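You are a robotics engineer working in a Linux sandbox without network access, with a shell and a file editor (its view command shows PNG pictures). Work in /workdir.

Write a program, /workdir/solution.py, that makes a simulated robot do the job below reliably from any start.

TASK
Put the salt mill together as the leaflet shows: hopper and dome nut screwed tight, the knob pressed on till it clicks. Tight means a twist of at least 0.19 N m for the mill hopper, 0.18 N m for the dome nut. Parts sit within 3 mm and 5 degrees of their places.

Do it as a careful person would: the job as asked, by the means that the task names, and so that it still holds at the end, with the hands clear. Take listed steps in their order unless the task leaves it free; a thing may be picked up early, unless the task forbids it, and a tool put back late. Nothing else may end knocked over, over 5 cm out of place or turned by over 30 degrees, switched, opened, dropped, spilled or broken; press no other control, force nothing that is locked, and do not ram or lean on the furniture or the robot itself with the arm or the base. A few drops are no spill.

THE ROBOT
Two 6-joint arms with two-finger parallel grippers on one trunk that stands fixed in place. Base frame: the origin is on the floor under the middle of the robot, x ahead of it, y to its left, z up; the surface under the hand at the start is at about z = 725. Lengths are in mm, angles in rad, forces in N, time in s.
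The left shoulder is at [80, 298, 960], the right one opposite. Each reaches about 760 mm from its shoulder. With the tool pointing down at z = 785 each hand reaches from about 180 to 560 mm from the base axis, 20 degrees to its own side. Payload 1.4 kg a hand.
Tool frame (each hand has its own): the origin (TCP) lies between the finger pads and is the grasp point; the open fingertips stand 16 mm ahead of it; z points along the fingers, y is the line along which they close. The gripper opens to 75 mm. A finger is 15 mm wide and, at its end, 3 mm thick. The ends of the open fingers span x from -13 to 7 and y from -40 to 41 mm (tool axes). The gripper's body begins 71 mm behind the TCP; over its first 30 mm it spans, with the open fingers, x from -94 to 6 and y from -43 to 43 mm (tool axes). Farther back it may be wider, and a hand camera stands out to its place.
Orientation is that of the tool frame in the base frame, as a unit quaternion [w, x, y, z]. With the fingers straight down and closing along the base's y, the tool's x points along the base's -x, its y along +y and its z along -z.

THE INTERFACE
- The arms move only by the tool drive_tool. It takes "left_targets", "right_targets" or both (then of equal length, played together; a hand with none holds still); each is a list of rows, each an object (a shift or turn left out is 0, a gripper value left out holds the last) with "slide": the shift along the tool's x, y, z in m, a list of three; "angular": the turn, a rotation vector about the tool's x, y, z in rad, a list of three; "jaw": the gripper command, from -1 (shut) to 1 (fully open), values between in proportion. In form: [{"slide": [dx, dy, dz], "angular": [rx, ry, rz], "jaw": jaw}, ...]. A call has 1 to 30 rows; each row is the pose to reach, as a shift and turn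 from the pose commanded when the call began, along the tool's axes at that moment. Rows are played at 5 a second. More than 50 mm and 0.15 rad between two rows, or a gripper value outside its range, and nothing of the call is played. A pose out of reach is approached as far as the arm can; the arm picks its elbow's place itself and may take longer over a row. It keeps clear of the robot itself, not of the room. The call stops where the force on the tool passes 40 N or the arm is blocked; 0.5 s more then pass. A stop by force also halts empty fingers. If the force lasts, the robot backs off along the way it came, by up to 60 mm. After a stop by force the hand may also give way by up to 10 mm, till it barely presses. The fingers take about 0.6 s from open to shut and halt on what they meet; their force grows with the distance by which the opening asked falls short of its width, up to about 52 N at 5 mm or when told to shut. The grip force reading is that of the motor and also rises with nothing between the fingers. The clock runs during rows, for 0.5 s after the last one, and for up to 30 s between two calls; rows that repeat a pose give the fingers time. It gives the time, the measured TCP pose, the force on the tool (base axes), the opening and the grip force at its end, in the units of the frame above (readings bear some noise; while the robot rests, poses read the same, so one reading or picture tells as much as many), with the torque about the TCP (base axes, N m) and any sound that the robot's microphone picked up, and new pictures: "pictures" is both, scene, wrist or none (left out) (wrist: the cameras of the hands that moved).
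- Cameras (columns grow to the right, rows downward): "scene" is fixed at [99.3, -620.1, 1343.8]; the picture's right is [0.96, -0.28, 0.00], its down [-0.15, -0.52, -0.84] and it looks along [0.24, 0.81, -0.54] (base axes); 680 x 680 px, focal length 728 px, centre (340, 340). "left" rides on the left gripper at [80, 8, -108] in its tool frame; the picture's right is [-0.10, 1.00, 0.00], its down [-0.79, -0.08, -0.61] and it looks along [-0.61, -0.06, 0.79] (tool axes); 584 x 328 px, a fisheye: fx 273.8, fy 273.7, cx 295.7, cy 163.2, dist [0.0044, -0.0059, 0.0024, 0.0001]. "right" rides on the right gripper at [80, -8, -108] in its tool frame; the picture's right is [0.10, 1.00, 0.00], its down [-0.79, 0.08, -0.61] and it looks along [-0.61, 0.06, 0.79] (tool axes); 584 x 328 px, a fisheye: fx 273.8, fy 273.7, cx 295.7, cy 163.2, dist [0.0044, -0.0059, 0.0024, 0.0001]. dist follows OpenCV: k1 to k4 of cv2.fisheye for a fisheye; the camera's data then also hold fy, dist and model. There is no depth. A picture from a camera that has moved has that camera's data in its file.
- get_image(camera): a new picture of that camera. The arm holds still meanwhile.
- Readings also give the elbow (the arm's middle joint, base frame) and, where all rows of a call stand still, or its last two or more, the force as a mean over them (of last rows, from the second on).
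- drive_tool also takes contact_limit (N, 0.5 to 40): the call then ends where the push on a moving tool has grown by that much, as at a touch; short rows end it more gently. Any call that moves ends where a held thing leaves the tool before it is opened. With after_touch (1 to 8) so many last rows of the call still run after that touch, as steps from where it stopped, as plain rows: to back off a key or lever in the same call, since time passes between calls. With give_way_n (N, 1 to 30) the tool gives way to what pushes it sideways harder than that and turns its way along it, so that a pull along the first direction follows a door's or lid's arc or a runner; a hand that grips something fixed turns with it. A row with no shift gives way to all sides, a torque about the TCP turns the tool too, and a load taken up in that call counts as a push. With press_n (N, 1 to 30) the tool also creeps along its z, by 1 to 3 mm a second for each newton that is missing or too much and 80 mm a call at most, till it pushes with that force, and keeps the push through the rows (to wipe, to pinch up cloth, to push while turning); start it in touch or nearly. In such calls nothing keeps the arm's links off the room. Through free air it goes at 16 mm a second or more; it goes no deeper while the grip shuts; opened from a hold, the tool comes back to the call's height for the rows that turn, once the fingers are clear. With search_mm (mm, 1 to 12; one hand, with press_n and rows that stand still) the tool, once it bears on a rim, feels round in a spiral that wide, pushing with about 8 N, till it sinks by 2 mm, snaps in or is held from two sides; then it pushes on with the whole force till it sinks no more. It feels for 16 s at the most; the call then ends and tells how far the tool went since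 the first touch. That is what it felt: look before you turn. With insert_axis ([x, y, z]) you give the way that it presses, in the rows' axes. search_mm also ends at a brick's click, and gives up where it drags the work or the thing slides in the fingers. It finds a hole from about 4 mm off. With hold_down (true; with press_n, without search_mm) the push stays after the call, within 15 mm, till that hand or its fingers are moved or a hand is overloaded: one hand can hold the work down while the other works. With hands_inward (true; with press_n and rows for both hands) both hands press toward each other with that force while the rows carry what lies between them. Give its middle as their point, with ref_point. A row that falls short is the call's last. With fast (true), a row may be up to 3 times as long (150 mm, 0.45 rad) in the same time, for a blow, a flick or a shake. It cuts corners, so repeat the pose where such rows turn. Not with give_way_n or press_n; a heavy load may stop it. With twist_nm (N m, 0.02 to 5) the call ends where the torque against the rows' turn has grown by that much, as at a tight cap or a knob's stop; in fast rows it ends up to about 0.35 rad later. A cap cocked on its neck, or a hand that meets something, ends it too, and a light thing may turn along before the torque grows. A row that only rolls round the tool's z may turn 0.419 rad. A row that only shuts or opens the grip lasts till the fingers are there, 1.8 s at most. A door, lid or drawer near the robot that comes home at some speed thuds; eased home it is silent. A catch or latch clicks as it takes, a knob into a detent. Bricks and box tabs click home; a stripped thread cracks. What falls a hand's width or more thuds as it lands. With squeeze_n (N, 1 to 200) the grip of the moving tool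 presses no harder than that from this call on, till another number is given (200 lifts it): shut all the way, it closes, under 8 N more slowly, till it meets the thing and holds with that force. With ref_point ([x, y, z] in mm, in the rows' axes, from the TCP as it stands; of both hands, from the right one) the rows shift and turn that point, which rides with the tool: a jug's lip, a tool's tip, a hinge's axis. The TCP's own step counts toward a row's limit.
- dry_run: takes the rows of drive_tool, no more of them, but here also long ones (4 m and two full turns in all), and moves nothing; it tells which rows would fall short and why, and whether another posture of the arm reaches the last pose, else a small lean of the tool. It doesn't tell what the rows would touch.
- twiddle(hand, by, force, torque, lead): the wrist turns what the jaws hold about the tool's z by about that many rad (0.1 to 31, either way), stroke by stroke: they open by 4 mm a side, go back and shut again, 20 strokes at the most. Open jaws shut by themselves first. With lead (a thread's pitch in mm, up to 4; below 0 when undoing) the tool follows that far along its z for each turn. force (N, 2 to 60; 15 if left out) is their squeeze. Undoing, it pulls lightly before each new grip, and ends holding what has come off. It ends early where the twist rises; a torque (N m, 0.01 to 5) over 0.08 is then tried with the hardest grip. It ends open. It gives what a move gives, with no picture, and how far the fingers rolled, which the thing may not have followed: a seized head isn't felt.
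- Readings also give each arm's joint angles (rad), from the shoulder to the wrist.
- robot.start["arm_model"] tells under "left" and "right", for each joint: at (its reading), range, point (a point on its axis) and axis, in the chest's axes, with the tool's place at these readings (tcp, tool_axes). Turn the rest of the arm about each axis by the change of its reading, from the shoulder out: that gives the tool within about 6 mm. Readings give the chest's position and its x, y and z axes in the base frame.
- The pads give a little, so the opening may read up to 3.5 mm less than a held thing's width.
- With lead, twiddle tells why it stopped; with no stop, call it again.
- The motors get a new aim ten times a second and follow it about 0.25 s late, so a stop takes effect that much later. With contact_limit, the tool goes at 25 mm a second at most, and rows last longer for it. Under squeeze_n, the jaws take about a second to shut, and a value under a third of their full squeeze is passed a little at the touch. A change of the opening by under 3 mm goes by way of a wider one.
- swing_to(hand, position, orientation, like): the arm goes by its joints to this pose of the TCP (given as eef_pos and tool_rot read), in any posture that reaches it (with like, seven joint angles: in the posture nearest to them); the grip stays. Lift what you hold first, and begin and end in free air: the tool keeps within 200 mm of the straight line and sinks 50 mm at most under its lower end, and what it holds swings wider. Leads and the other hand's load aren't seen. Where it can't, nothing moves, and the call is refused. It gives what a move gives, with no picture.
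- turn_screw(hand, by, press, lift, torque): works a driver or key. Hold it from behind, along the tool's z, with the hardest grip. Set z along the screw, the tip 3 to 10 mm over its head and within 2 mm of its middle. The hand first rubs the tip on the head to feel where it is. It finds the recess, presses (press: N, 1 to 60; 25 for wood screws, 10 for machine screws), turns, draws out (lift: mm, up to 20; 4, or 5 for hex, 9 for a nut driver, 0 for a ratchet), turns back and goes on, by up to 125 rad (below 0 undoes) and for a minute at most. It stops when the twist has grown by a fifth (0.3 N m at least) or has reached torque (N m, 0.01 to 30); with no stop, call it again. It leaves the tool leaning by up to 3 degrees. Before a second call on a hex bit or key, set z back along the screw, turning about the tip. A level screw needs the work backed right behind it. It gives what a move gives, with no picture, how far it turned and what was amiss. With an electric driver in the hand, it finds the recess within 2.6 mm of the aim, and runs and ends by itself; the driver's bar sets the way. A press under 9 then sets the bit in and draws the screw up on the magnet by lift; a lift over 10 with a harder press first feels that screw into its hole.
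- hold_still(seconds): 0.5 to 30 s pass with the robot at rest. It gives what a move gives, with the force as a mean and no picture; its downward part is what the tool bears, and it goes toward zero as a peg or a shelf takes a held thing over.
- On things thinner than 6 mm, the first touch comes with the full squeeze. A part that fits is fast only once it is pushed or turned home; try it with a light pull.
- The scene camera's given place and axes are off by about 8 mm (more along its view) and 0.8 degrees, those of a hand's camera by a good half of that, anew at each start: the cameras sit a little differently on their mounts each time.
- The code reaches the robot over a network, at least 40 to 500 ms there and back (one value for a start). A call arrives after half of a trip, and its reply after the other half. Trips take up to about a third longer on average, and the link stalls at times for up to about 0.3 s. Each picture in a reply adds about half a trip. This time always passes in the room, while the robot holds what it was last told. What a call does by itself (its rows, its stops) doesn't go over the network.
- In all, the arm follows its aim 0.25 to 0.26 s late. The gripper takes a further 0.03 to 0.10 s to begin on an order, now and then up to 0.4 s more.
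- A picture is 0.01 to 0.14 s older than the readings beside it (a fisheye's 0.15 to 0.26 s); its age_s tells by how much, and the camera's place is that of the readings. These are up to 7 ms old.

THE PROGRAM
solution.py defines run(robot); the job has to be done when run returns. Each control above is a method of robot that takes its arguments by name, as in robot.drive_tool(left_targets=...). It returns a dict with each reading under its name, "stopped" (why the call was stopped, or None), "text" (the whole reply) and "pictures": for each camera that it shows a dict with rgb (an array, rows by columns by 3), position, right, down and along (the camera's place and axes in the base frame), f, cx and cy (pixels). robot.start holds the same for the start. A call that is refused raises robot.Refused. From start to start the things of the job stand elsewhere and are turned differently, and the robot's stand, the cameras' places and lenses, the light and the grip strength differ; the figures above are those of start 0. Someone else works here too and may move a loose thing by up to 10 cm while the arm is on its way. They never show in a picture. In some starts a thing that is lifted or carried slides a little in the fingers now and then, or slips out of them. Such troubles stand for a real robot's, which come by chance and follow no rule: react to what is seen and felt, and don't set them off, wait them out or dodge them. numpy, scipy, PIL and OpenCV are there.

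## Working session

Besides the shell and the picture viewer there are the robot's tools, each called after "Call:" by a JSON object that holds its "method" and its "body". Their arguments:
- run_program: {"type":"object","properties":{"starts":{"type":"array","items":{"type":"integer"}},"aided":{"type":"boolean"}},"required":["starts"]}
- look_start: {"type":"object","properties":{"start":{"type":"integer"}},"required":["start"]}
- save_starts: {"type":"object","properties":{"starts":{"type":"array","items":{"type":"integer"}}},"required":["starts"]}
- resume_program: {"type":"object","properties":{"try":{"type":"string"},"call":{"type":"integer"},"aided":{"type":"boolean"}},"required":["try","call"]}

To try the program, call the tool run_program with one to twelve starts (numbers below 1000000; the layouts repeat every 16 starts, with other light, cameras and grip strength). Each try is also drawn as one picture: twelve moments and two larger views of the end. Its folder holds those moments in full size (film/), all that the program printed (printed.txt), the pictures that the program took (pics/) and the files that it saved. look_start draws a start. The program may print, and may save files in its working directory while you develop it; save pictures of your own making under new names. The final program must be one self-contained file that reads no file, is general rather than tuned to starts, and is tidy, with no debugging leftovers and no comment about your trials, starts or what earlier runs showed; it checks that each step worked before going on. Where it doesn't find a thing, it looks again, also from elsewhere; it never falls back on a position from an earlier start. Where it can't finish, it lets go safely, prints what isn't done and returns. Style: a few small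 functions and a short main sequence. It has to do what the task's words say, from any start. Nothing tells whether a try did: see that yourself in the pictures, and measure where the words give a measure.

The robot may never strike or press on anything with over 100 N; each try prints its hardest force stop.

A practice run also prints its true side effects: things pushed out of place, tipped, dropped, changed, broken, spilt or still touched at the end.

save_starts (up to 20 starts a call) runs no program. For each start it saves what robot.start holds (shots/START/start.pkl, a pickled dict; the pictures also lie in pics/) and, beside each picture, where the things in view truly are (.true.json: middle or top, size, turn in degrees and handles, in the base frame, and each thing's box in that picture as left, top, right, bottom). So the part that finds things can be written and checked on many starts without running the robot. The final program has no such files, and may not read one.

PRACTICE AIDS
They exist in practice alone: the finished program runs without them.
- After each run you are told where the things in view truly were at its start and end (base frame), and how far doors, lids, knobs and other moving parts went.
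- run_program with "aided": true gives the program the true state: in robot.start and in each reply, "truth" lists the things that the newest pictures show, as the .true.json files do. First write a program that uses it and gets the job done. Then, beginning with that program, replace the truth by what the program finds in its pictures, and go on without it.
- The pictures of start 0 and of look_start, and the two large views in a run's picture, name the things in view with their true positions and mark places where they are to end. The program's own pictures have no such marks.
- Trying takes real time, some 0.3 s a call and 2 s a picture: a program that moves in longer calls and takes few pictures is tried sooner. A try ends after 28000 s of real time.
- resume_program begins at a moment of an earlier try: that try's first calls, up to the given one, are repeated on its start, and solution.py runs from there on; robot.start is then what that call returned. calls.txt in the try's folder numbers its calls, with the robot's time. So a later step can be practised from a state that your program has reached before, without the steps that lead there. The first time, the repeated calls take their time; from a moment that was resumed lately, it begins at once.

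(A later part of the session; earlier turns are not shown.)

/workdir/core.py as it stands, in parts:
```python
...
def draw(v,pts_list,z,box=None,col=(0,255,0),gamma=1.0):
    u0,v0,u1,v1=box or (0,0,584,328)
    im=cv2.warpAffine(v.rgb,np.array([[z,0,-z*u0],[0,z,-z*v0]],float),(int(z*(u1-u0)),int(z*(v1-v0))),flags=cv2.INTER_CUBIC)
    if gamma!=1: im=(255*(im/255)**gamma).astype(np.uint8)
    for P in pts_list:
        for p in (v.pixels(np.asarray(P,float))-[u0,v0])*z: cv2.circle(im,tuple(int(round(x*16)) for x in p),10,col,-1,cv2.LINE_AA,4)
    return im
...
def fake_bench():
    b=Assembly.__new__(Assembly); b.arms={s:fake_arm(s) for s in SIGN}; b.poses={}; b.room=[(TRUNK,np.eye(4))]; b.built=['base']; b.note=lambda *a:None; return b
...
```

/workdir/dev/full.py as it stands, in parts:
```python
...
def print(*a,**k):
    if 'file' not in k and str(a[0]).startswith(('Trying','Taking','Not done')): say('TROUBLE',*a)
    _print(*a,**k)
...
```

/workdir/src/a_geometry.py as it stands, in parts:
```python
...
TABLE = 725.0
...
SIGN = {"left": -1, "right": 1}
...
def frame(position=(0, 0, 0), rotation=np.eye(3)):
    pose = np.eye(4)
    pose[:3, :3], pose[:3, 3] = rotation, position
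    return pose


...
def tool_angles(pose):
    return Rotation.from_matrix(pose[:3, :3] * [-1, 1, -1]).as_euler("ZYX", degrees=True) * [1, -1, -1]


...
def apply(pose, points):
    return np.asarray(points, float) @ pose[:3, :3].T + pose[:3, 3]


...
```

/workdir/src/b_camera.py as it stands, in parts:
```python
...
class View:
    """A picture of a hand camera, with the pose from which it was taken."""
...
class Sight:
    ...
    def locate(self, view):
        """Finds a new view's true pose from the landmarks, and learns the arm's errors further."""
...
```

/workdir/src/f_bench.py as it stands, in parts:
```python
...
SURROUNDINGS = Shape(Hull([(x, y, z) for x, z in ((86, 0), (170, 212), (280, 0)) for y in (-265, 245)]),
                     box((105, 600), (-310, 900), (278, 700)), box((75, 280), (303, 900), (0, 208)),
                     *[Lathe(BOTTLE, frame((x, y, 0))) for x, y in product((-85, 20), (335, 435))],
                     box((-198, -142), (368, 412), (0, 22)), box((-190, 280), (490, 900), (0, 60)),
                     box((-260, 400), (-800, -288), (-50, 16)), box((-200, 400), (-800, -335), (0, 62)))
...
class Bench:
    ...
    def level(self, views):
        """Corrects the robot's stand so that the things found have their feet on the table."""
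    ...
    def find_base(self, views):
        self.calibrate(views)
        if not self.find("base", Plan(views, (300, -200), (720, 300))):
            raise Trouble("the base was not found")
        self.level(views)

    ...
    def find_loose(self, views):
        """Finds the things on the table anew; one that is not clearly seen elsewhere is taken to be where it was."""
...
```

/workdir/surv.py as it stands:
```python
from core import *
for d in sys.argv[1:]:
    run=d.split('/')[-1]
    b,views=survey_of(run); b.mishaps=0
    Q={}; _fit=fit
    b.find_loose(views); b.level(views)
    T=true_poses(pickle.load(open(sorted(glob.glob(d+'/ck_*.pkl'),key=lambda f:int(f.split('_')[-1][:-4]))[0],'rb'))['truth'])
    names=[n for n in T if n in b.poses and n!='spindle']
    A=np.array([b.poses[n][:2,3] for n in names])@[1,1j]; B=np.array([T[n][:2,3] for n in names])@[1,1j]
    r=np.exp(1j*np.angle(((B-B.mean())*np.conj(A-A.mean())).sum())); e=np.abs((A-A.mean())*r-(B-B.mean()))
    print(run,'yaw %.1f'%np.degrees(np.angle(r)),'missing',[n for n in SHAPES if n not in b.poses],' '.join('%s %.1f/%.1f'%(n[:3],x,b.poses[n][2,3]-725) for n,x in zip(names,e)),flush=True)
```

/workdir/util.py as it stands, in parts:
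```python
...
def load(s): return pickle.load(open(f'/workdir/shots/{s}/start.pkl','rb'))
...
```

```bash
cd /workdir; mkdir -p old/v030; cp src/*.py old/v030/; cp solution.py old/solution_030.py; ls runs/030_start115/pics | wc -l; sed -n 1,6p runs/030_start115/calls.txt | cut -c1-200; sed -n 150,160p runs/030_start115/calls.txt | cut -c1-200; sed -n 1,88p core.py; ./py surv.py runs/030_start115
```

```text
862
1 0.9 s swing_to
2 1.8 s swing_to
3 4.1 s drive_tool
4 8.0 s drive_tool
5 8.2 s get_image
6 12.6 s drive_tool
150 288.6 s get_image
151 294.7 s drive_tool
152 294.9 s get_image
153 295.3 s get_image
154 297.2 s drive_tool
155 298.5 s drive_tool
156 299.7 s drive_tool
157 300.8 s drive_tool
158 301.9 s drive_tool
159 303.0 s drive_tool
160 304.3 s drive_tool
from util import *
import time,sys,glob
exec(''.join(open(f).read() for f in sorted(glob.glob('/workdir/src/[a-y]_*.py'))))
np.set_printoptions(precision=2,suppress=True,linewidth=200)
def tilt(pose): return np.arccos(np.clip(pose[2, 2], -1, 1))
def draw(v,pts_list,z,box=None,col=(0,255,0),gamma=1.0):
    u0,v0,u1,v1=box or (0,0,584,328)
    im=cv2.warpAffine(v.rgb,np.array([[z,0,-z*u0],[0,z,-z*v0]],float),(int(z*(u1-u0)),int(z*(v1-v0))),flags=cv2.INTER_CUBIC)
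    if gamma!=1: im=(255*(im/255)**gamma).astype(np.uint8)
    for P in pts_list:
        for p in (v.pixels(np.asarray(P,float))-[u0,v0])*z: cv2.circle(im,tuple(int(round(x*16)) for x in p),10,col,-1,cv2.LINE_AA,4)
    return im
def side_view(v,c,w,z0,z1,s=5,gamma=0.8):
    "rectify onto the vertical plane through c that faces the camera; grid in mm"
    d=unit(np.r_[c[:2]-v.pose[:2,3],0]); r=np.cross(d,UP)
    a,b=np.meshgrid(np.arange(-w*s,w*s)/s,z1-np.arange((z1-z0)*s)/s)
    P=np.r_[c[:2],0]+a[...,None]*r+b[...,None]*UP; uv=v.pixels(P).astype(np.float32)
    return (255*(cv2.remap(v.rgb,uv[...,0],uv[...,1],cv2.INTER_CUBIC)/255)**gamma).astype(np.uint8)
def top_view(v,c,w,s=5,yaw=0,gamma=0.8):
    a,b=np.meshgrid(np.arange(-w*s,w*s)/s,np.arange(-w*s,w*s)/s)
    P=apply(upright(c,yaw),np.stack([-b,-a,0*a],-1)); uv=v.pixels(P).astype(np.float32)
    return (255*(cv2.remap(v.rgb,uv[...,0],uv[...,1],cv2.INTER_CUBIC)/255)**gamma).astype(np.uint8)
def plane_view(v,o,ea,eb,a0,a1,b0,b1,s,gamma=0.8,tick=10,lines=False):
    a,b=np.meshgrid(a0+np.arange(int((a1-a0)*s))/s,b1-np.arange(int((b1-b0)*s))/s)
    uv=v.pixels(np.asarray(o,float)+a[...,None]*np.asarray(ea)+b[...,None]*np.asarray(eb)).astype(np.float32)
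    im=(255*(cv2.remap(v.rgb,uv[...,0],uv[...,1],cv2.INTER_CUBIC)/255)**gamma).astype(np.uint8)
    A=range(int(np.ceil(a0/tick))*tick,int(a1)+1,tick); B=range(int(np.ceil(b0/tick))*tick,int(b1)+1,tick)
    for x in A:
        for y in B: cv2.circle(im,(int(round((x-a0)*s)),int(round((b1-y)*s))),1,(0,255,0),-1)
        if x%(2*tick)==0: cv2.putText(im,str(x),(int((x-a0)*s)-8,12),0,0.38,(0,0,255))
    for y in B:
        if y%(2*tick)==0: cv2.putText(im,str(y),(2,int((b1-y)*s)+4),0,0.38,(0,0,255))
    return im
NAMES={'base':'salt mill base','drawer':'mill drawer','burr ring':'burr ring','spindle':'mill spindle','spindle rest':'spindle rest','hopper':'mill hopper','lid':'hopper lid','collar':'thrust collar','crank':'mill crank','dome nut':'dome nut','knob':'crank knob'}
def true_poses(T):
    out={}
    for n,k in NAMES.items():
        if k not in T: continue
        t=T[k]; yaw=np.radians(t['yaw']+(90 if n in('base','drawer') else 0))
        out[n]=upright([*t['centre'][:2],t['foot_top_z'][0]],yaw)@frame({'drawer':(12.5,0,0),'crank':(-32.5,0,0)}.get(n,(0,0,0)))
    return out
def crop(v,shape,pose,others=(),n=200,gamma=0.8):
    P,px,_=outline([(shape,pose)],v,list(others))
    if not len(P): return np.zeros((n,n,3),np.uint8)
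    c=(px.max(0)+px.min(0))/2; r=(px.max(0)-px.min(0)).max()/2*1.2+4
    return cv2.resize(draw(v,[P],n/2/r,(c[0]-r,c[1]-r,c[0]+r,c[1]+r),gamma=gamma),(n,n))
def log(run): return pickle.load(open(f'/workdir/runs/{run}/log.pkl','rb'))
def all_truth(D,upto=None):
    T={}
    for r in [D['start']]+[c[2] for c in D['calls'][:upto]]:
        for t in r.get('truth') or []: T[t['name']]=t
    return T
def views_of(D,tags):
    return [View(n['side'],D['calls'][n['call']-1][2]['pictures'][n['side']],n['opening'],n.get('lag',-np.sign(n['aim']-n['q'])*BACKLASH),np.eye(4)) for n in D['notes'] if n['tag'] in tags]
def entries(run):
    out=[]
    for name in sorted(glob.glob(f'/workdir/runs/{run}/log*.pkl')):
        f=open(name,'rb')
        while True:
            try: out.append(pickle.load(f))
            except EOFError: break
    return out
def fat(d):
    v=View.__new__(View); v.__dict__.update(d); v.tones=cv2.GaussianBlur(np.sqrt(v.rgb.astype(np.float32)+10),(0,0),0.6); v.free=v.free_of_hand(); return v
def show_fit(e,k=0,z=1.2,box=None,gamma=0.7,only=None):
    v=fat(e['views'][k]); th=[(SHAPES[n],e['motion']@p) for n,p in e['poses'].items()]
    oth=[(SHAPES[n],p) for n,p in e['all'].items() if n not in e['poses']]
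    P,px,_=outline(th,v,oth)
    if box=='auto' and len(P):
        c=(px.max(0)+px.min(0))/2; r=(px.max(0)-px.min(0)).max()/2*1.25+6; z0=z; z=z0/2/r
        return cv2.resize(draw(v,[P],z,(c[0]-r,c[1]-r,c[0]+r,c[1]+r),gamma=gamma),(z0,z0))
    if box=='auto': return np.zeros((z,z,3),np.uint8)
    return draw(v,[P],z,box,gamma=gamma)
def fits(run,tag=None): return [e for e in entries(run) if e['kind']=='fit' and tag in(None,e['tag'])]
def pics_of(run):
    "views rebuilt from a run's pictures"
    E=[e for e in entries(run) if e['kind']=='call']; out=[]; op={'left':75,'right':75}
    files=[f for f in sorted(glob.glob(f'/workdir/runs/{run}/pics/*.json')) if 'true' not in f and '/000_' not in f]
    for e in E:
        for s in op: op[s]=e['reply'].get(s+'_grip_width',op[s])
        if e['name']=='get_image':
            f=files[len(out)]; p=json.load(open(f)); p=p.get('camera',p) if isinstance(p.get('camera'),dict) else p; p['rgb']=np.ascontiguousarray(cv2.imread(f[:-4]+'png')[...,::-1])
            out.append((e['n'],e['kw']['camera'],p,op[e['kw']['camera']]))
    return out
def fake_arm(side):
    a=Arm.__new__(Arm); a.side=side; a.stand=np.eye(4); a.errors=USUAL_ERRORS; a.play=np.zeros(6); a.lag=np.zeros(6); a.held=None; a.sag=np.zeros(6); a.friction=FRICTION; a.opening=75; a.q=joints_for(side,mirrored(side,300,350,1020,0,10,0)); return a
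def fake_bench():
    b=Assembly.__new__(Assembly); b.arms={s:fake_arm(s) for s in SIGN}; b.poses={}; b.room=[(TRUNK,np.eye(4))]; b.built=['base']; b.note=lambda *a:None; return bTraceback (most recent call last):
  File "/workdir/surv.py", line 4, in <module>
    b,views=survey_of(run); b.mishaps=0
            ~~~~~~~~~^^^^^
  File "/workdir/core.py", line 91, in survey_of
    b=fake_bench(); b.find_base(views); b.origin=b.poses['base'][:2,3]; b.room.append((SURROUNDINGS,frame((*b.origin,TABLE))))
                    ~~~~~~~~~~~^^^^^^^
  File "<string>", line 998, in find_base
  File "<string>", line 980, in calibrate
  File "<string>", line 316, in __init__
  File "<string>", line 293, in tracks_in
    return _nx.concatenate(arrs, 0, dtype=dtype, casting=casting)
           ~~~~~~~~~~~~~~~^^^^^^^^^^^^^^^^^^^^^^^^^^^^^^^^^^^^^^^
ValueError: need at least one array to concatenate
```

```bash
cd /workdir; cat src/b_camera.py; sed -n 135,220p src/c_shapes.py
```

```text
# ---------------------------------------------------------------- hand cameras and calibration by sight

# An arm's errors: joint offsets (rad), sag (rad per N m), camera shift (mm) and camera turn (rad).
USUAL_ERRORS = np.r_[np.zeros(7), 0.0008, 0.001, 0.008, 0.01, np.zeros(7)]
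ERROR_SPREAD = np.r_[0.03, 0.01, 0.01, 0.04, 0.04, 0.06, 1e-6, 0.0005, 0.001, 0.004, 0.005, 1e-6, 6, 4, 6, [0.006] * 3]
PLAY = np.array([0.0025, 0.002, 0.002, 0.0025, 0.003, 0.003])
SIFT = cv2.SIFT_create(contrastThreshold=0.012, enable_precise_upscale=True)


def camera_mount(side):
    along = unit(np.array([-0.6083, 0.0608 * SIGN[side], 0.7914]))
    right = unit(np.cross(along, -UP)) * -1
    return frame((79.6, -7.96 * SIGN[side], -107.6), np.array([right, np.cross(along, right), along]).T)


def true_joints(side, q, errors):
    return q + errors[:6] + errors[6:12] * gravity_torque(side, chain(side, q))


def finger_corners(opening, sign):
    tip = [(x, sign * (opening / 2 + y), 16) for x in (-6, 6) for y in (0, 3)]
    root = [(x, sign * (opening / 2 + y), -62) for x in (-90, 6) for y in (0, 24)]
    return np.array(tip + root, float)


class View:
    """A picture of a hand camera, with the pose from which it was taken."""

    def __init__(self, side, picture, opening, lag, stand):
        self.side, self.rgb, self.opening, self.stand = side, picture["rgb"], opening, stand
        self.focal = np.array([picture["f"], picture["fy"]])
        self.centre = np.array([picture["cx"], picture["cy"]])
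        self.bend = np.r_[np.array(picture["dist"])[::-1], 1.0]
        axes = Rotation.from_matrix(np.array([picture["right"], picture["down"], picture["along"]]).T).as_matrix()
        self.q = joints_for(side, frame(picture["position"], axes) @ inverse(camera_mount(side))) + lag
        self.load = gravity_torque(side, chain(side, self.q))
        self.play = np.zeros(6)
        self.place(USUAL_ERRORS)
        self.tones = cv2.GaussianBlur(np.sqrt(self.rgb.astype(np.float32) + 10), (0, 0), 0.6)
        self.free = self.free_of_hand()
        keys, words = SIFT.detectAndCompute(cv2.cvtColor(self.rgb, cv2.COLOR_RGB2GRAY), self.free)
        self.spots = np.array([key.pt for key in keys]).reshape(-1, 2)
        self.words = np.sqrt(words / words.sum(1, keepdims=True)) if keys else np.zeros((0, 128), np.float32)

    def place(self, errors):
        """Sets the pose of hand and camera; returns its derivative by the arm's errors."""
        frames = self.stand @ chain(self.side, self.q + errors[:6] + errors[6:12] * self.load + self.play)
        self.hand, mount = frames[6], camera_mount(self.side)
        self.pose = self.hand @ frame(mount[:3, 3] + errors[12:15], rot(errors[15:]) @ mount[:3, :3])
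        joints = jacobian(self.side, frames, self.pose[:3, 3])
        return np.hstack([joints, joints * self.load, np.kron(np.eye(2), self.hand[:3, :3])])

    def pixels(self, points):
        local = (points - self.pose[:3, 3]) @ self.pose[:3, :3]
        off = np.maximum(np.hypot(local[..., 0], local[..., 1]), 1e-9)
        angle = np.arctan2(off, local[..., 2])
        return local[..., :2] * (angle * np.polyval(self.bend, angle ** 2) / off)[..., None] * self.focal + self.centre

    def slopes(self, points):
        """Derivative of the pixels by the points."""
        return np.stack([self.pixels(points + 0.01 * step) - self.pixels(points) for step in np.eye(3)], -1) * 100

    def rays(self, pixels):
        flat = (pixels - self.centre) / self.focal
        angle = bent = np.linalg.norm(flat, axis=-1, keepdims=True)
        for _ in range(3):
            angle = bent / np.polyval(self.bend, angle ** 2)
        return np.concatenate([unit(flat) * np.sin(angle), np.cos(angle)], -1) @ self.pose[:3, :3].T

    def shows(self, pixels):
        size = np.array(self.rgb.shape[1::-1])
        return (np.abs(pixels - size / 2) < size / 2 - 8).all(-1) & (np.linalg.norm(pixels - self.centre, axis=-1) < 275)

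    def colour(self, points):
        """Median log of red and of blue over green at the points that are in view."""
        pixels = self.pixels(points)
        tones = self.tones[tuple(pixels[self.shows(pixels)].astype(int).T[::-1])]
        return np.median(2 * np.log(tones[:, ::2] / tones[:, 1:2]), 0) if len(tones) else np.zeros(2)

    def sees(self, points):
        """Which points are in the picture and clear of the hand."""
        pixels = self.pixels(points)
        seen = self.shows(pixels)
        seen[seen] = self.free[tuple(pixels[seen].astype(int).T[::-1])]
        return seen

    def cover(self, points, margin=0):
        """Mask of the convex hull of points."""
        mask = np.zeros(self.rgb.shape[:2], np.uint8)
        cv2.fillConvexPoly(mask, cv2.convexHull(np.round(self.pixels(points)).astype(np.int32)), 1)
        return cv2.dilate(mask, np.ones((2 * margin + 1,) * 2, np.uint8))

    def free_of_hand(self, margin=12):
        rows, columns = np.indices(self.rgb.shape[:2])
        free = (np.hypot(columns - self.centre[0], rows - self.centre[1]) < 285).astype(np.uint8)
        body = [(x, y, -60) for x in (-90, 6) for y in np.linspace(-50, 50, 5)] + [(10, y, -100) for y in (-50, 50)]
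        for corners in (finger_corners(self.opening, 1), finger_corners(self.opening, -1), body):
            free &= 1 - self.cover(apply(self.hand, corners), margin)
        return free


def alike(words, others, allowed=None):
    """Index pairs of features that clearly match each other."""
    distance = np.sqrt(np.maximum(2 - 2 * words @ others.T, 0))
    if min(distance.shape) < 2:
        return np.zeros(0, int), np.zeros(0, int)
    if allowed is not None:
        distance[~allowed] = 0.7
    best, (first, second) = distance.argmin(1), np.partition(distance, 1, 1)[:, :2].T
    good = np.nonzero((first < 0.75 * second) & (distance.argmin(0)[best] == np.arange(len(best))))[0]
    return good, best[good]


def tracks_in(views):
    """Features seen in three views or more, as rows of (track, view, feature)."""
    starts = np.cumsum([0] + [len(view.spots) for view in views])
    links = []
    for i, j in combinations(range(len(views)), 2):
        a, b = alike(views[i].words, views[j].words)
        if len(a) >= 16:
            rays = [view.rays(view.spots[k]) @ view.pose[:3, :3] for view, k in ((views[i], a), (views[j], b))]
            _, fits = cv2.findEssentialMat(*[r[:, :2] / r[:, 2:] for r in rays], np.eye(3), cv2.RANSAC, 0.99, 0.004)
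            if fits is not None and fits.sum() >= 14:
                links.append(np.c_[starts[i] + a, starts[j] + b][fits.ravel() > 0])
    links = np.vstack(links)
    _, track = connected_components(coo_matrix((np.ones(len(links)), links.T), (starts[-1],) * 2), directed=False)
    owner = np.searchsorted(starts, np.arange(starts[-1]), "right") - 1
    size = np.bincount(track)
    good = (size >= 3) & (np.bincount(np.unique(np.c_[track, owner], axis=0)[:, 0]) == size)
    keep = np.nonzero(good[track])[0]
    return np.unique(track[keep], return_inverse=True)[1], owner[keep], keep - starts[owner[keep]]


def sightings(view, points, spots, scale):
    """Robustly weighted pixel errors, with their derivatives by the points and by the camera's pose."""
    miss = view.pixels(points) - spots
    weight = 2.5 / (1 + (miss ** 2).sum(1) / scale ** 2) ** (0.5 if scale > 1 else 1)
    by_point = view.slopes(points) * weight[:, None, None]
    by_pose = np.concatenate([-by_point, by_point @ skew(points - view.pose[:3, 3])], 2)
    return miss * weight[:, None], by_point, by_pose


class Sight:
    """Landmarks of the room, and the errors of both arms as their cameras reveal them."""

    def __init__(self, views):
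        self.errors = {side: USUAL_ERRORS for side in SIGN}
        track, owner, feature = tracks_in(views)
        seen = [(track[owner == k], view.spots[feature[owner == k]]) for k, view in enumerate(views)]
        lines, ends = np.zeros((track.max() + 1, 3, 3)) + 1e-3 * np.eye(3), np.zeros((track.max() + 1, 3, 1))
        for view, (index, spots) in zip(views, seen):
            rays = view.rays(spots)
            across = np.eye(3) - rays[:, :, None] * rays[:, None, :]
            lines[index] += across
            ends[index] += across @ view.pose[:3, 3:]
        self.points = np.linalg.solve(lines, ends + 1e-3 * np.array([[500], [0], [TABLE]]))[..., 0]
        for step in range(22):
            spread = self.adjust(views, seen, max(0.8, 25 * 0.78 ** step))
        self.spread = {side: spread[18 * k:18 * k + 18, 18 * k:18 * k + 18] for k, side in enumerate(SIGN)}
        self.remember(views, seen, [view.words[feature[owner == k]] for k, view in enumerate(views)])

    def adjust(self, views, seen, scale):
        """One step of bundle adjustment."""
        count, size = len(views), 36 + 6 * len(views)
        poses, pull = np.zeros((6 * count, 6 * count)), np.zeros(6 * count)
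        points, drag = np.zeros((len(self.points), 3, 3)) + 1e-5 * np.eye(3), np.zeros((len(self.points), 3))
        mixed, by_error = np.zeros((len(self.points), 3, 6 * count)), np.zeros((6 * count, size))
        for k, (view, (index, spots)) in enumerate(zip(views, seen)):
            own, arm = slice(6 * k, 6 * k + 6), 18 * list(SIGN).index(view.side)
            by_error[own, arm:arm + 18] = view.place(self.errors[view.side])
            by_error[own, 36 + 6 * k:42 + 6 * k] = by_error[own, arm:arm + 6]
            miss, by_point, by_pose = sightings(view, self.points[index], spots, scale)
            poses[own, own] = np.einsum("nij,nik->jk", by_pose, by_pose)
            pull[own] = np.einsum("nij,ni->j", by_pose, miss)
            points[index] += by_point.transpose(0, 2, 1) @ by_point
            drag[index] += np.einsum("nij,ni->nj", by_point, miss)
            mixed[index, :, own] = by_point.transpose(0, 2, 1) @ by_pose
        solved = np.linalg.solve(points, np.concatenate([mixed, drag[..., None]], 2))
        reduced = np.c_[poses, pull] - mixed.reshape(-1, 6 * count).T @ solved.reshape(-1, 6 * count + 1)
        prior = np.r_[ERROR_SPREAD, ERROR_SPREAD, np.tile(PLAY, count)] ** -2
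        state = np.concatenate(list(self.errors.values()) + [view.play for view in views])
        spread = np.linalg.inv(by_error.T @ reduced[:, :-1] @ by_error + np.diag(prior))
        step = -spread @ (by_error.T @ reduced[:, -1] + prior * (state - np.r_[USUAL_ERRORS, USUAL_ERRORS, np.zeros(6 * count)]))
        self.points -= solved @ np.r_[by_error @ step, 1]
        self.errors = dict(zip(SIGN, (state + step)[:36].reshape(2, 18)))
        for view, play in zip(views, (state + step)[36:].reshape(-1, 6)):
            view.play = play
            view.place(self.errors[view.side])
        return spread

    def remember(self, views, seen, words):
        """Keeps the landmarks that are well placed, each with its looks from all views."""
        kept, firmness = [], np.zeros((len(self.points), 3, 3))
        for view, (index, spots), word in zip(views, seen, words):
            good = np.linalg.norm(view.pixels(self.points[index]) - spots, axis=1) < 1.0
            slopes = view.slopes(self.points[index[good]])
            firmness[index[good]] += slopes.transpose(0, 2, 1) @ slopes
            kept.append((index[good], word[good]))
        index, word = map(np.concatenate, zip(*kept))
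        firm = (np.linalg.eigvalsh(firmness)[:, 0] > 0.01) & (np.bincount(index, minlength=len(firmness)) >= 3)
        self.owner, self.words = index[firm[index]], word[firm[index]]

    def locate(self, view):
        """Finds a new view's true pose from the landmarks, and learns the arm's errors further."""
        errors, prior = self.errors[view.side], np.diag(np.r_[np.zeros(18), PLAY ** -2])
        prior[:18, :18] = np.linalg.inv(self.spread[view.side])
        view.place(errors)
        points = self.points[self.owner]
        distance = np.sqrt(np.maximum(2 - 2 * view.words @ self.words.T, 0))
        distance[cdist(view.spots, view.pixels(points)) > 14] = 1
        good = np.nonzero(distance.min(1) < 0.5)[0]
        points, spots, change = points[distance[good].argmin(1)], view.spots[good], np.zeros(24)
        for scale in (8, 5, 3, 2, 1.2, 0.9, 0.9, 0.9):
            by_error = view.place(errors + change[:18])
            miss, _, by_pose = sightings(view, points, spots, scale)
            slopes = 0.5 * by_pose.reshape(-1, 6) @ np.c_[by_error, by_error[:, :6]]
            spread = np.linalg.inv(slopes.T @ slopes + prior)
            change -= spread @ (slopes.T @ miss.ravel() * 0.5 + prior @ change)
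            view.play = change[18:]
        self.errors[view.side] = errors + change[:18]
        self.spread[view.side] = spread[:18, :18]
        view.place(self.errors[view.side])
        view.support = int((np.linalg.norm(view.pixels(points) - spots, axis=1) < 1.2).sum())
        return view

def hand_shapes(pose, opening):
    return [(PALM, pose)] + [(FINGERS[sign], pose @ frame((0, sign * opening / 2, 0))) for sign in (-1, 1)]


# ---------------------------------------------------------------- fitting shapes to pictures

SIGHT_LINE = np.r_[1.2, 2.2, np.arange(3.5, 40, 2.5), np.arange(42, 150, 5)][:, None, None]


def edges_of(shape, pose, eye, step):
    return apply(pose, np.vstack([solid.edges(apply(inverse(pose), eye), step) for solid in shape.solids])).transpose(1, 0, 2)


def outline(things, view, others):
    """Points on the visible edges of things, with their pixels and the edges' normals there."""
    eye = view.pose[:3, 3]
    starts, ends = np.hstack([edges_of(shape, pose, eye, max(np.linalg.norm(eye - pose[:3, 3]) / 90, shape.half.min() / 7))
                              for shape, pose in things])
    points = (starts + ends) / 2
    pixels, along = view.pixels(points), view.pixels(ends) - view.pixels(starts)
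    seen = view.shows(pixels) & (np.linalg.norm(along, axis=1) > 0.8)
    line = points[seen] + SIGHT_LINE * unit(eye - points[seen])
    seen[seen] = ((distance_to(things + others, line) > -0.6).all(0)
                  & (distance_to(hand_shapes(view.hand, view.opening), line[2:]) > 0.7).all(0))
    return points[seen], pixels[seen], unit(along[seen]) @ [[0, 1], [-1, 0]]


def edge_strength(view, pixels, normals, reach):
    """How strongly the picture shows an edge at half-pixel steps along the normals, from 0 to 1."""
    offsets = np.arange(-2 * reach - 1, 2 * reach + 2)[:, None] / 2
    lines = [pixels[:, None] + offsets * normals[:, None] + side * normals[:, None, ::-1] * [1, -1] for side in (-1.2, 0, 1.2)]
    colours = sum(cv2.remap(view.tones, line.astype(np.float32), None, cv2.INTER_CUBIC) for line in lines) / 3
    change = np.linalg.norm(colours[:, 2:] - colours[:, :-2], axis=2)
    return change / (change + 0.5)


def fit(things, views, spread, others, pivot, axes=np.eye(3)):
    """Fits things as one body to the edges in views. spread is the uncertainty: 3 shifts along axes, 3 turns about pivot.

    The things may look a little wider than they are, and the later views may see them higher than the first.
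    Returns the body's motion, and the share of the expected edges that were found, less what chance would give.
    """
    spread = np.r_[np.maximum(spread, 1e-5), 1.2, 0.25 / max(12, *(shape.half[:2].min() for shape, _ in things))]
    motion, change, step, chance = np.eye(4), np.zeros(8), np.zeros(8), np.random.default_rng(0)
    for reach, scales in ((16, (1, 1, 0.5, 0.25, 0.1)), (8, (0.2, 0.1)), (4, ())):
        slopes, strengths = [], []
        for view in views:
            lift = UP * (view is not views[0])
            points, pixels, normals = outline([(shape, moved(motion @ pose, change[6] * lift)) for shape, pose in things], view, others)
            if len(points):
                across, spokes = np.einsum("ni,nij->nj", normals, view.slopes(points)), points - pivot - axes @ change[:3]
                slopes.append(np.c_[across @ axes, np.cross(spokes, across) @ axes, across @ lift, (spokes * across)[:, :2].sum(1)])
                strengths.append(edge_strength(view, pixels, normals, reach))
        if sum(map(len, slopes)) < 12:
            return np.eye(4), 0.0
        slopes, strengths = np.vstack(slopes), np.vstack(strengths)
        for scale in scales:
            tries = step + np.r_[np.zeros((1, 8)), chance.normal(size=(1200, 8))] * spread * scale
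            cells = np.clip(np.round(2 * (tries @ slopes.T + reach)), 0, 4 * reach).astype(int)
            scores = strengths[np.arange(len(slopes)), cells].mean(1) - 0.004 * (((change + tries) / spread) ** 2).sum(1)
            step = tries[scores.argmax()]
        step, share = snap(slopes, strengths, step, change, spread)
        change[:7], step[:7] = change[:7] + step[:7], 0
        motion = frame(pivot + axes @ change[:3], rot(axes @ change[3:6])) @ frame(-pivot)
    return motion, share


def snap(slopes, strengths, step, change, spread):
    """Refines a step of the pose so that each point falls on the nearest edge."""
    before, middle, after = strengths[:, :-2], strengths[:, 1:-1], strengths[:, 2:]
    peaks = np.where((middle > before) & (middle >= after), middle, 0)
    places = np.arange(middle.shape[1]) - middle.shape[1] // 2 + (after - before) / np.maximum(4 * middle - 2 * before - 2 * after, 1e-6)
    rows = np.arange(len(slopes))
    for width in (1.4, 1.0, 0.8, 0.7, 0.7):
        misses = places / 2 - (slopes @ step)[:, None]
        pulls = peaks ** 2 * np.exp(-0.5 * (misses / width) ** 2)
        miss, weight = misses[rows, pulls.argmax(1)], pulls.max(1) * 4
        step = step + np.linalg.solve(slopes.T @ (slopes * weight[:, None]) + np.diag(spread ** -2),
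                                      slopes.T @ (weight * miss) - (change + step) / spread ** 2)
    clear = peaks > 0.3
    return step, (clear & (np.abs(misses) < 0.8)).any(1).mean() - 1.6 * (clear & (np.abs(misses) > 0.8)).mean()
```

View /workdir/runs/030_start115/film.png

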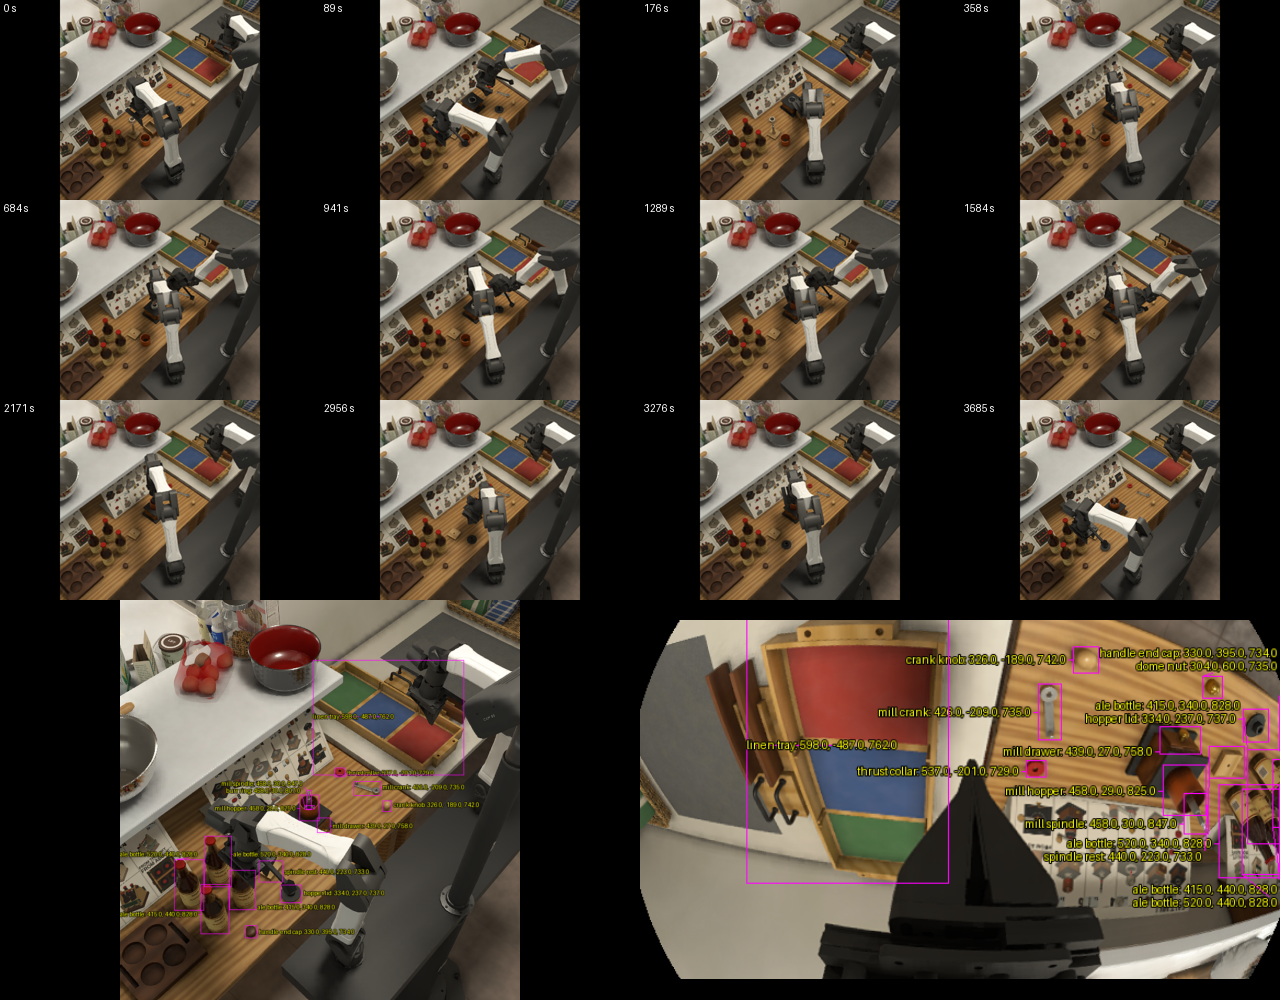

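```bash
cd /workdir; ls runs/030_start115/pics | sed -n '1,14p;60,75p' | tr '\n' ' '; cat > t.py <<'E'
from core import *
def pics(run):
    out=[]
    for f in sorted([f for f in glob.glob(f'/workdir/runs/{run}/pics/*.json') if 'true' not in f and '/000_' not in f],key=lambda f:int(f.split('/')[-1].split('_')[0])):
        p=json.load(open(f)); p=p.get('camera',p) if isinstance(p.get('camera'),dict) else p; out.append((f,f[:-5].split('_')[-1],p))
    return out
def view(x,op=75,stand=np.eye(4)):
    f,s,p=x; return View(s,{**p,'rgb':np.ascontiguousarray(cv2.imread(f[:-4]+'png')[...,::-1])},op,np.zeros(6),stand)
if __name__=='__main__':
  for run in sys.argv[1:]:
    P=pics(run); views=[view(x) for x in P[:22]]
    b=fake_bench(); b.find_base(views); b.origin=b.poses['base'][:2,3]; b.room.append((SURROUNDINGS,frame((*b.origin,TABLE)))); b.find_loose(views); b.level(views)
    print(run,len(P),len(b.sight.points),len(b.sight.owner),[len(v.spots) for v in views])
    for s in SIGN: e=b.sight.errors[s]; print(s,np.degrees(e[:6]),e[6:12]*1000,e[12:15],np.degrees(e[15:]),np.sqrt(np.diag(b.sight.spread[s]))[12:15])
    print({n:p[:3,3].round().tolist() for n,p in b.poses.items()}); print(b.arms['left'].stand)
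    print(np.array([v.play for v in views]).std(0)*1000)
E
cp t.py raw.py; ./py raw.py 030_start115 030_start114
```

```text
000_left.json 000_left.png 000_right.json 000_right.png 000_scene.json 000_scene.png 006_left.json 006_left.png 008_left.json 008_left.png 011_left.json 011_left.png 013_left.json 013_left.png 090_left.png 1013_left.json 1013_left.png 1014_right.json 1014_right.png 1032_left.json 1032_left.png 1033_right.json 1033_right.png 1058_left.json 1058_left.png 1059_right.json 1059_right.png 1081_left.json 1081_left.png 1082_right.json 030_start115 428 1145 3573 [995, 1518, 1047, 1319, 1215, 843, 1079, 1258, 1525, 977, 1027, 771, 1268, 1196, 1223, 892, 855, 997, 1231, 1136, 1115, 823]
left [ 1.33  0.01  0.17 -1.28  0.09 -0.16] [ 0.    0.84  1.17  7.94 12.75  0.  ] [-12.33   1.44  -0.96] [-0.5   0.45 -0.03] [0.59 0.76 0.71]
right [-0.52  0.17 -0.01  1.66  2.11 -2.56] [ 0.    0.94  1.01  8.05 12.54  0.  ] [-3.09 -1.39  0.29] [ 0.05  0.15 -0.  ] [0.6 0.8 0.7]
{'base': [495.0, -6.0, 725.0], 'hopper': [353.0, 207.0, 725.0], 'drawer': [387.0, 122.0, 725.0], 'lid': [355.0, -102.0, 725.0], 'burr ring': [519.0, 152.0, 725.0], 'collar': [527.0, -213.0, 725.0], 'crank': [383.0, -229.0, 725.0], 'spindle rest': [442.0, 214.0, 725.0], 'spindle': [442.0, 214.0, 732.0], 'dome nut': [299.0, 54.0, 724.0], 'knob': [316.0, -197.0, 725.0]}
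[[ 1.   -0.   -0.01 10.33]
 [-0.    1.   -0.    2.48]
 [ 0.01  0.    1.   -0.33]
 [ 0.    0.    0.    1.  ]]
[2.55 1.1  0.8  1.19 1.26 1.13]
030_start114 144 912 2562 [972, 1398, 1008, 1199, 992, 717, 1214, 1033, 1270, 753, 922, 830, 1266, 1163, 1182, 882, 689, 828, 1034, 1001, 955, 661]
left [-2.15  0.12  0.3   1.9  -2.47 -0.44] [ 0.    0.48  1.46 11.11 14.76 -0.  ] [1.58 3.16 1.22] [-0.12 -0.25 -0.05] [0.63 0.84 0.77]
right [ 0.74 -0.05  0.05 -1.13 -0.58  1.36] [ 0.    0.73  1.13  9.83 14.21 -0.  ] [ 0.22 -0.91 -1.55] [ 0.31 -0.34  0.03] [0.63 0.84 0.78]
{'base': [593.0, 16.0, 725.0], 'hopper': [392.0, 12.0, 726.0], 'drawer': [455.0, 111.0, 725.0], 'lid': [615.0, -105.0, 725.0], 'burr ring': [569.0, 143.0, 725.0], 'collar': [436.0, -60.0, 724.0], 'crank': [486.0, -154.0, 725.0], 'spindle rest': [596.0, 249.0, 725.0], 'spindle': [597.0, 249.0, 731.0], 'dome nut': [496.0, 218.0, 725.0], 'knob': [414.0, -136.0, 725.0]}
[[ 1.   -0.   -0.01  9.52]
 [-0.    1.   -0.    1.72]
 [ 0.01  0.    1.   -2.23]
 [ 0.    0.    0.    1.  ]]
[2.67 0.99 1.14 1.66 2.01 1.32]
```

```bash
cd /workdir; cat > t.py <<'E'
from raw import *
A=[]
for d in sorted(glob.glob('runs/02[2-8]_*')):
    f=sorted(glob.glob(d+'/ck_*.pkl'),key=lambda f:int(f.split('_')[-1][:-4]))
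    if not f: continue
    c=[pickle.load(open(x,'rb'))['sight']['errors'] for x in (f[0],f[-1])]
    for s in SIGN: A.append((d[5:],s,c[0][s][12:],c[1][s][12:]))
X=np.array([a[2] for a in A]); print(len(X),X.mean(0),X.std(0)*[1,1,1,57,57,57])
for a in sorted(A,key=lambda a:a[2][0])[:6]+sorted(A,key=lambda a:a[2][0])[-3:]: print(a[0],a[1],a[2][:3],a[3][:3])
run='030_start115'; P=pics(run); views=[view(x) for x in P[:22]]
b=fake_bench(); b.find_base(views); b.origin=b.poses['base'][:2,3]; b.room.append((SURROUNDINGS,frame((*b.origin,TABLE)))); b.find_loose(views); b.level(views)
print([x[0].split('/')[-1][:5] for x in P[22:70]])
ims=[]
for k,x in enumerate(P[22:],22):
    v=b.sight.locate(view(x,12,b.arms['left'].stand))
    if k%25==0 or k<40: print(x[0].split('/')[-1],v.support,b.sight.errors[v.side][12:15],np.degrees(b.sight.errors[v.side][:6]),v.hand[:3,3],tool_angles(v.hand))
    if k in(44,45,300,400): ims.append(draw(v,[apply(v.hand,[(x,y,16) for x in(-3,7) for y in(-6,6)])],1.2,gamma=0.7))
cv2.imwrite('v/a.png',np.vstack([np.hstack(ims[:2]),np.hstack(ims[2:])])[...,::-1])
E
./py t.py
```

```text
Traceback (most recent call last):
  File "/workdir/t.py", line 6, in <module>
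    c=[pickle.load(open(x,'rb'))['sight']['errors'] for x in (f[0],f[-1])]
       ~~~~~~~~~~~^^^^^^^^^^^^^^
EOFError: Ran out of input
```

View /workdir/v/a.png

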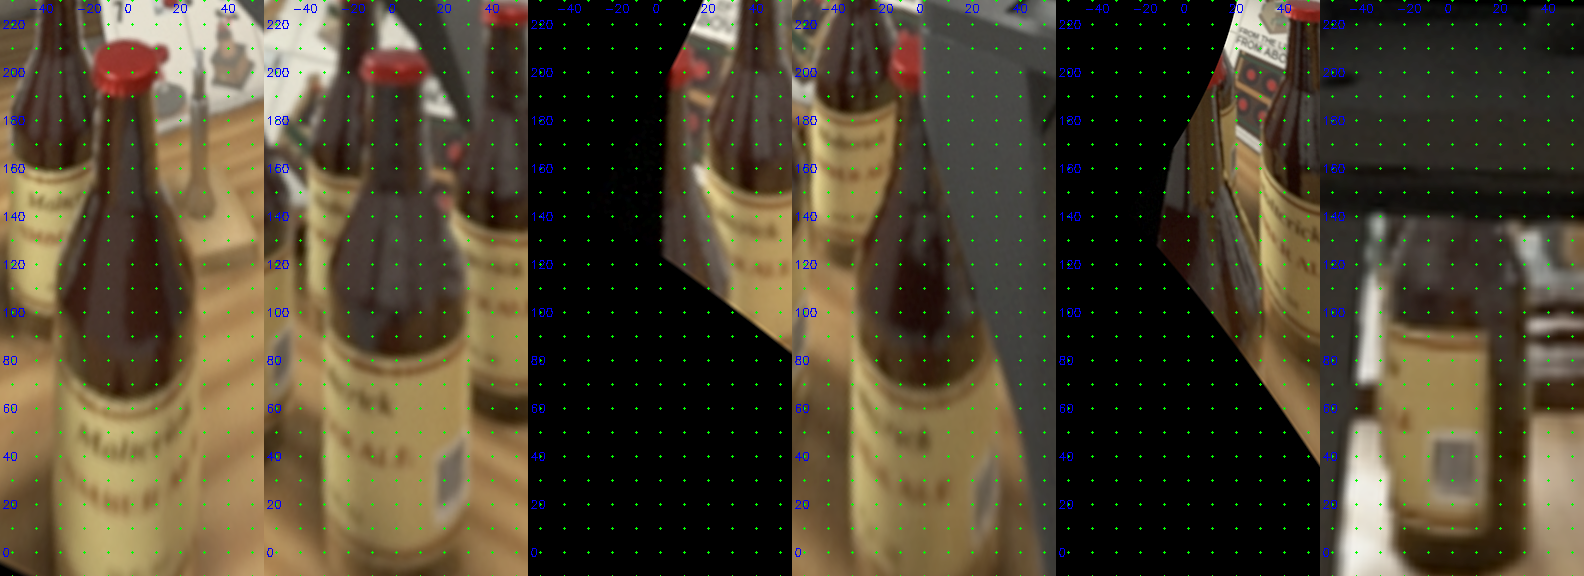

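```bash
cd /workdir; sed -i "s/02\[2-8\]_/02[4-8]_/; s/    if not f: continue/    f=[x for x in f if __import__('os').path.getsize(x)]\n    if not f: continue/" t.py; ./py t.py; df -h /workdir | tail -1
```

```text
120 [-0.66  1.07 -0.84 -0.   -0.   -0.  ] [3.67 2.67 4.27 0.23 0.29 0.05]
025_start58 left [-9.68  2.45  6.86] [-9.24  2.19  7.12]
026_start74 right [-8.35  5.21  4.32] [-7.54  5.14  5.29]
026_start73 left [-7.91 -1.04  4.17] [-8.24 -1.17  3.6 ]
025_start63 left [-7.58 -4.51  4.23] [-6.59 -4.57  5.54]
028_start96 right [-7.53  3.48  8.35] [-6.89  3.45  8.89]
024_start45 left [-7.02 -0.7  -1.  ] [-6.8  -0.66 -0.85]
024_start53 right [  7.69   4.24 -11.08] [  7.69   4.24 -11.08]
024_start46 right [ 8.66  4.84 -6.84] [ 9.01  4.42 -6.47]
024_start51 right [ 8.87 -1.73 -9.86] [ 8.99 -2.14 -9.86]
['067_l', '068_r', '074_l', '079_l', '090_l', '114_l', '132_l', '148_l', '155_l', '157_l', '158_r', '166_l', '178_l', '180_l', '181_r', '190_l', '196_l', '197_r', '202_l', '203_r', '220_l', '221_r', '225_l', '226_r', '230_l', '231_r', '238_l', '243_l', '244_r', '249_l', '250_r', '261_l', '262_r', '269_l', '270_r', '285_l', '286_r', '305_l', '306_r', '314_l', '315_r', '328_l', '329_r', '333_l', '334_r', '347_l', '348_r', '357_r']
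067_left.json 23 [-12.32   1.46  -1.  ] [ 1.32  0.    0.2  -1.29  0.07 -0.16] [363.72 122.98 800.77] [-0.72 27.36  0.32]
068_right.json 91 [-3.08 -1.36  0.32] [-0.48  0.21  0.01  1.69  2.08 -2.57] [ 298.24 -350.14 1021.95] [ 0.19 10.51  0.21]
074_left.json 8 [-12.34   1.44  -1.01] [ 1.35  0.03  0.19 -1.28  0.04 -0.14] [363.51 123.18 759.95] [-2.24 27.26  0.16]
079_left.json 12 [-12.36   1.42  -0.97] [ 1.34  0.04  0.18 -1.28  0.06 -0.16] [369.59  -7.37 779.21] [ 5.96 26.87  0.57]
090_left.json 20 [-12.38   1.41  -0.96] [ 1.36  0.05  0.17 -1.28  0.06 -0.16] [367.33   6.81 772.07] [-10.23  25.53  -0.03]
114_left.json 20 [-12.41   1.37  -0.93] [ 1.34  0.06  0.16 -1.28  0.07 -0.17] [375.04  -7.57 779.77] [ 6.14 27.02  0.2 ]
132_left.json 23 [-12.41   1.38  -0.95] [ 1.35  0.07  0.16 -1.29  0.07 -0.17] [370.32   4.41 776.81] [-10.11  26.22   0.54]
148_left.json 30 [-12.44   1.38  -0.95] [ 1.34  0.08  0.16 -1.25  0.07 -0.18] [367.75  -1.16 810.27] [-1.12 19.    0.19]
155_left.json 59 [-12.44   1.38  -0.97] [ 1.37  0.09  0.17 -1.27  0.08 -0.17] [416.68  -2.22 810.5 ] [-1.33 32.79  0.51]
157_left.json 109 [-12.57   1.36  -0.96] [ 1.39  0.13  0.21 -1.28  0.07 -0.16] [489.37   0.1  843.82] [-31.71  19.72   0.03]
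158_right.json 33 [-3.07 -1.36  0.35] [-0.46  0.23  0.01  1.69  2.07 -2.57] [ 299.37 -352.3  1029.04] [-0.53 11.44  0.56]
166_left.json 100 [-12.69   1.39  -1.03] [ 1.38  0.14  0.23 -1.28  0.06 -0.16] [488.78  -2.17 811.93] [-31.4   20.22  -0.03]
178_left.json 141 [-12.71   1.4   -1.06] [ 1.38  0.14  0.23 -1.3   0.06 -0.16] [444.31  23.5  858.09] [-29.18  20.01  -0.41]
180_left.json 21 [-12.74   1.39  -1.04] [ 1.4   0.14  0.23 -1.3   0.06 -0.16] [510.93 153.07 781.41] [-14.97  27.37   0.33]
181_right.json 86 [-3.03 -1.36  0.33] [-0.46  0.21  0.01  1.72  2.07 -2.58] [ 299.12 -352.62 1029.59] [-0.65 11.48  0.6 ]
190_left.json 18 [-12.73   1.4   -1.04] [ 1.39  0.14  0.23 -1.3   0.06 -0.16] [511.8  155.15 749.64] [-14.95  26.92  -0.31]
196_left.json 145 [-12.74   1.38  -1.05] [ 1.39  0.14  0.24 -1.3   0.06 -0.16] [443.92  29.14 845.15] [-42.38  26.49   0.31]
197_right.json 14 [-2.92 -1.45  0.52] [-0.45  0.27 -0.09  1.76  2.08 -2.59] [322.01   1.36 828.29] [97.59 50.14  0.55]
244_right.json 145 [-2.82 -1.6   0.57] [-0.41  0.25 -0.11  1.78  2.08 -2.55] [ 419.57 -115.13  831.5 ] [-2.66 50.3  -0.53]
371_left.json 158 [-12.56   1.43  -1.04] [ 1.36  0.18  0.21 -1.23  0.07 -0.18] [445.99  22.23 892.59] [-27.85  16.72  -0.74]
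487_right.json 192 [-2.73 -1.59  0.29] [-0.46  0.28 -0.02  1.67  2.1  -2.54] [ 357.88 -106.31  880.01] [-24.98  40.     9.97]
607_right.json 43 [-2.6  -1.56  0.23] [-0.45  0.32 -0.01  1.64  2.1  -2.53] [ 341.09 -173.81  900.71] [0.15 0.22 0.03]
698_left.json 121 [-12.54   1.32  -1.43] [ 1.31  0.22  0.26 -1.28  0.11 -0.19] [446.93  23.9  854.03] [-28.32  19.48  -0.11]
908_right.json 125 [-2.61 -1.59  0.18] [-0.47  0.37 -0.02  1.69  2.1  -2.54] [438.78 -58.01 909.75] [34.97 24.79  0.11]
1108_right.json 7 [-2.62 -1.6   0.21] [-0.47  0.38 -0.01  1.7   2.09 -2.54] [335.07  68.87 826.59] [67.62 50.66  0.7 ]
1229_left.json 145 [-12.48   1.47  -1.32] [ 1.34  0.2   0.28 -1.25  0.11 -0.17] [446.22  23.92 891.33] [-36.01  22.9   -0.11]
1401_right.json 19 [-2.7  -1.58  0.22] [-0.48  0.4   0.1   1.72  2.09 -2.55] [330.13   2.24 930.57] [98.8  50.79  2.2 ]
1509_right.json 29 [-2.71 -1.57  0.21] [-0.48  0.4   0.11  1.74  2.1  -2.55] [325.21  -0.46 927.77] [97.4  50.08  0.68]
1761_left.json 41 [-12.5    1.52  -1.23] [ 1.35  0.16  0.33 -1.23  0.12 -0.16] [334.73  20.65 887.65] [-14.74   6.01  10.08]
1883_left.json 159 [-12.49   1.49  -1.26] [ 1.35  0.17  0.32 -1.23  0.12 -0.16] [447.92  22.15 879.79] [-12.05  22.31   0.7 ]
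2081_right.json 57 [-2.67 -1.56  0.21] [-0.49  0.42  0.07  1.74  2.1  -2.55] [ 437.12 -182.07  919.8 ] [  9.87  22.31 -15.01]
2235_right.json 155 [-2.62 -1.54  0.22] [-0.5   0.44  0.04  1.73  2.11 -2.55] [ 488.93 -111.86  895.34] [28.62 32.84 -0.08]
2360_right.json 29 [-2.64 -1.54  0.23] [-0.5   0.44  0.04  1.73  2.11 -2.55] [323.78  -0.95 925.72] [97.26 50.03  0.42]
2608_left.json 163 [-12.48   1.49  -1.18] [ 1.36  0.16  0.35 -1.2   0.11 -0.16] [449.79  24.57 876.59] [-42.62  23.55   0.3 ]
/dev/vda        252G  7.8G   74G  10% /
```

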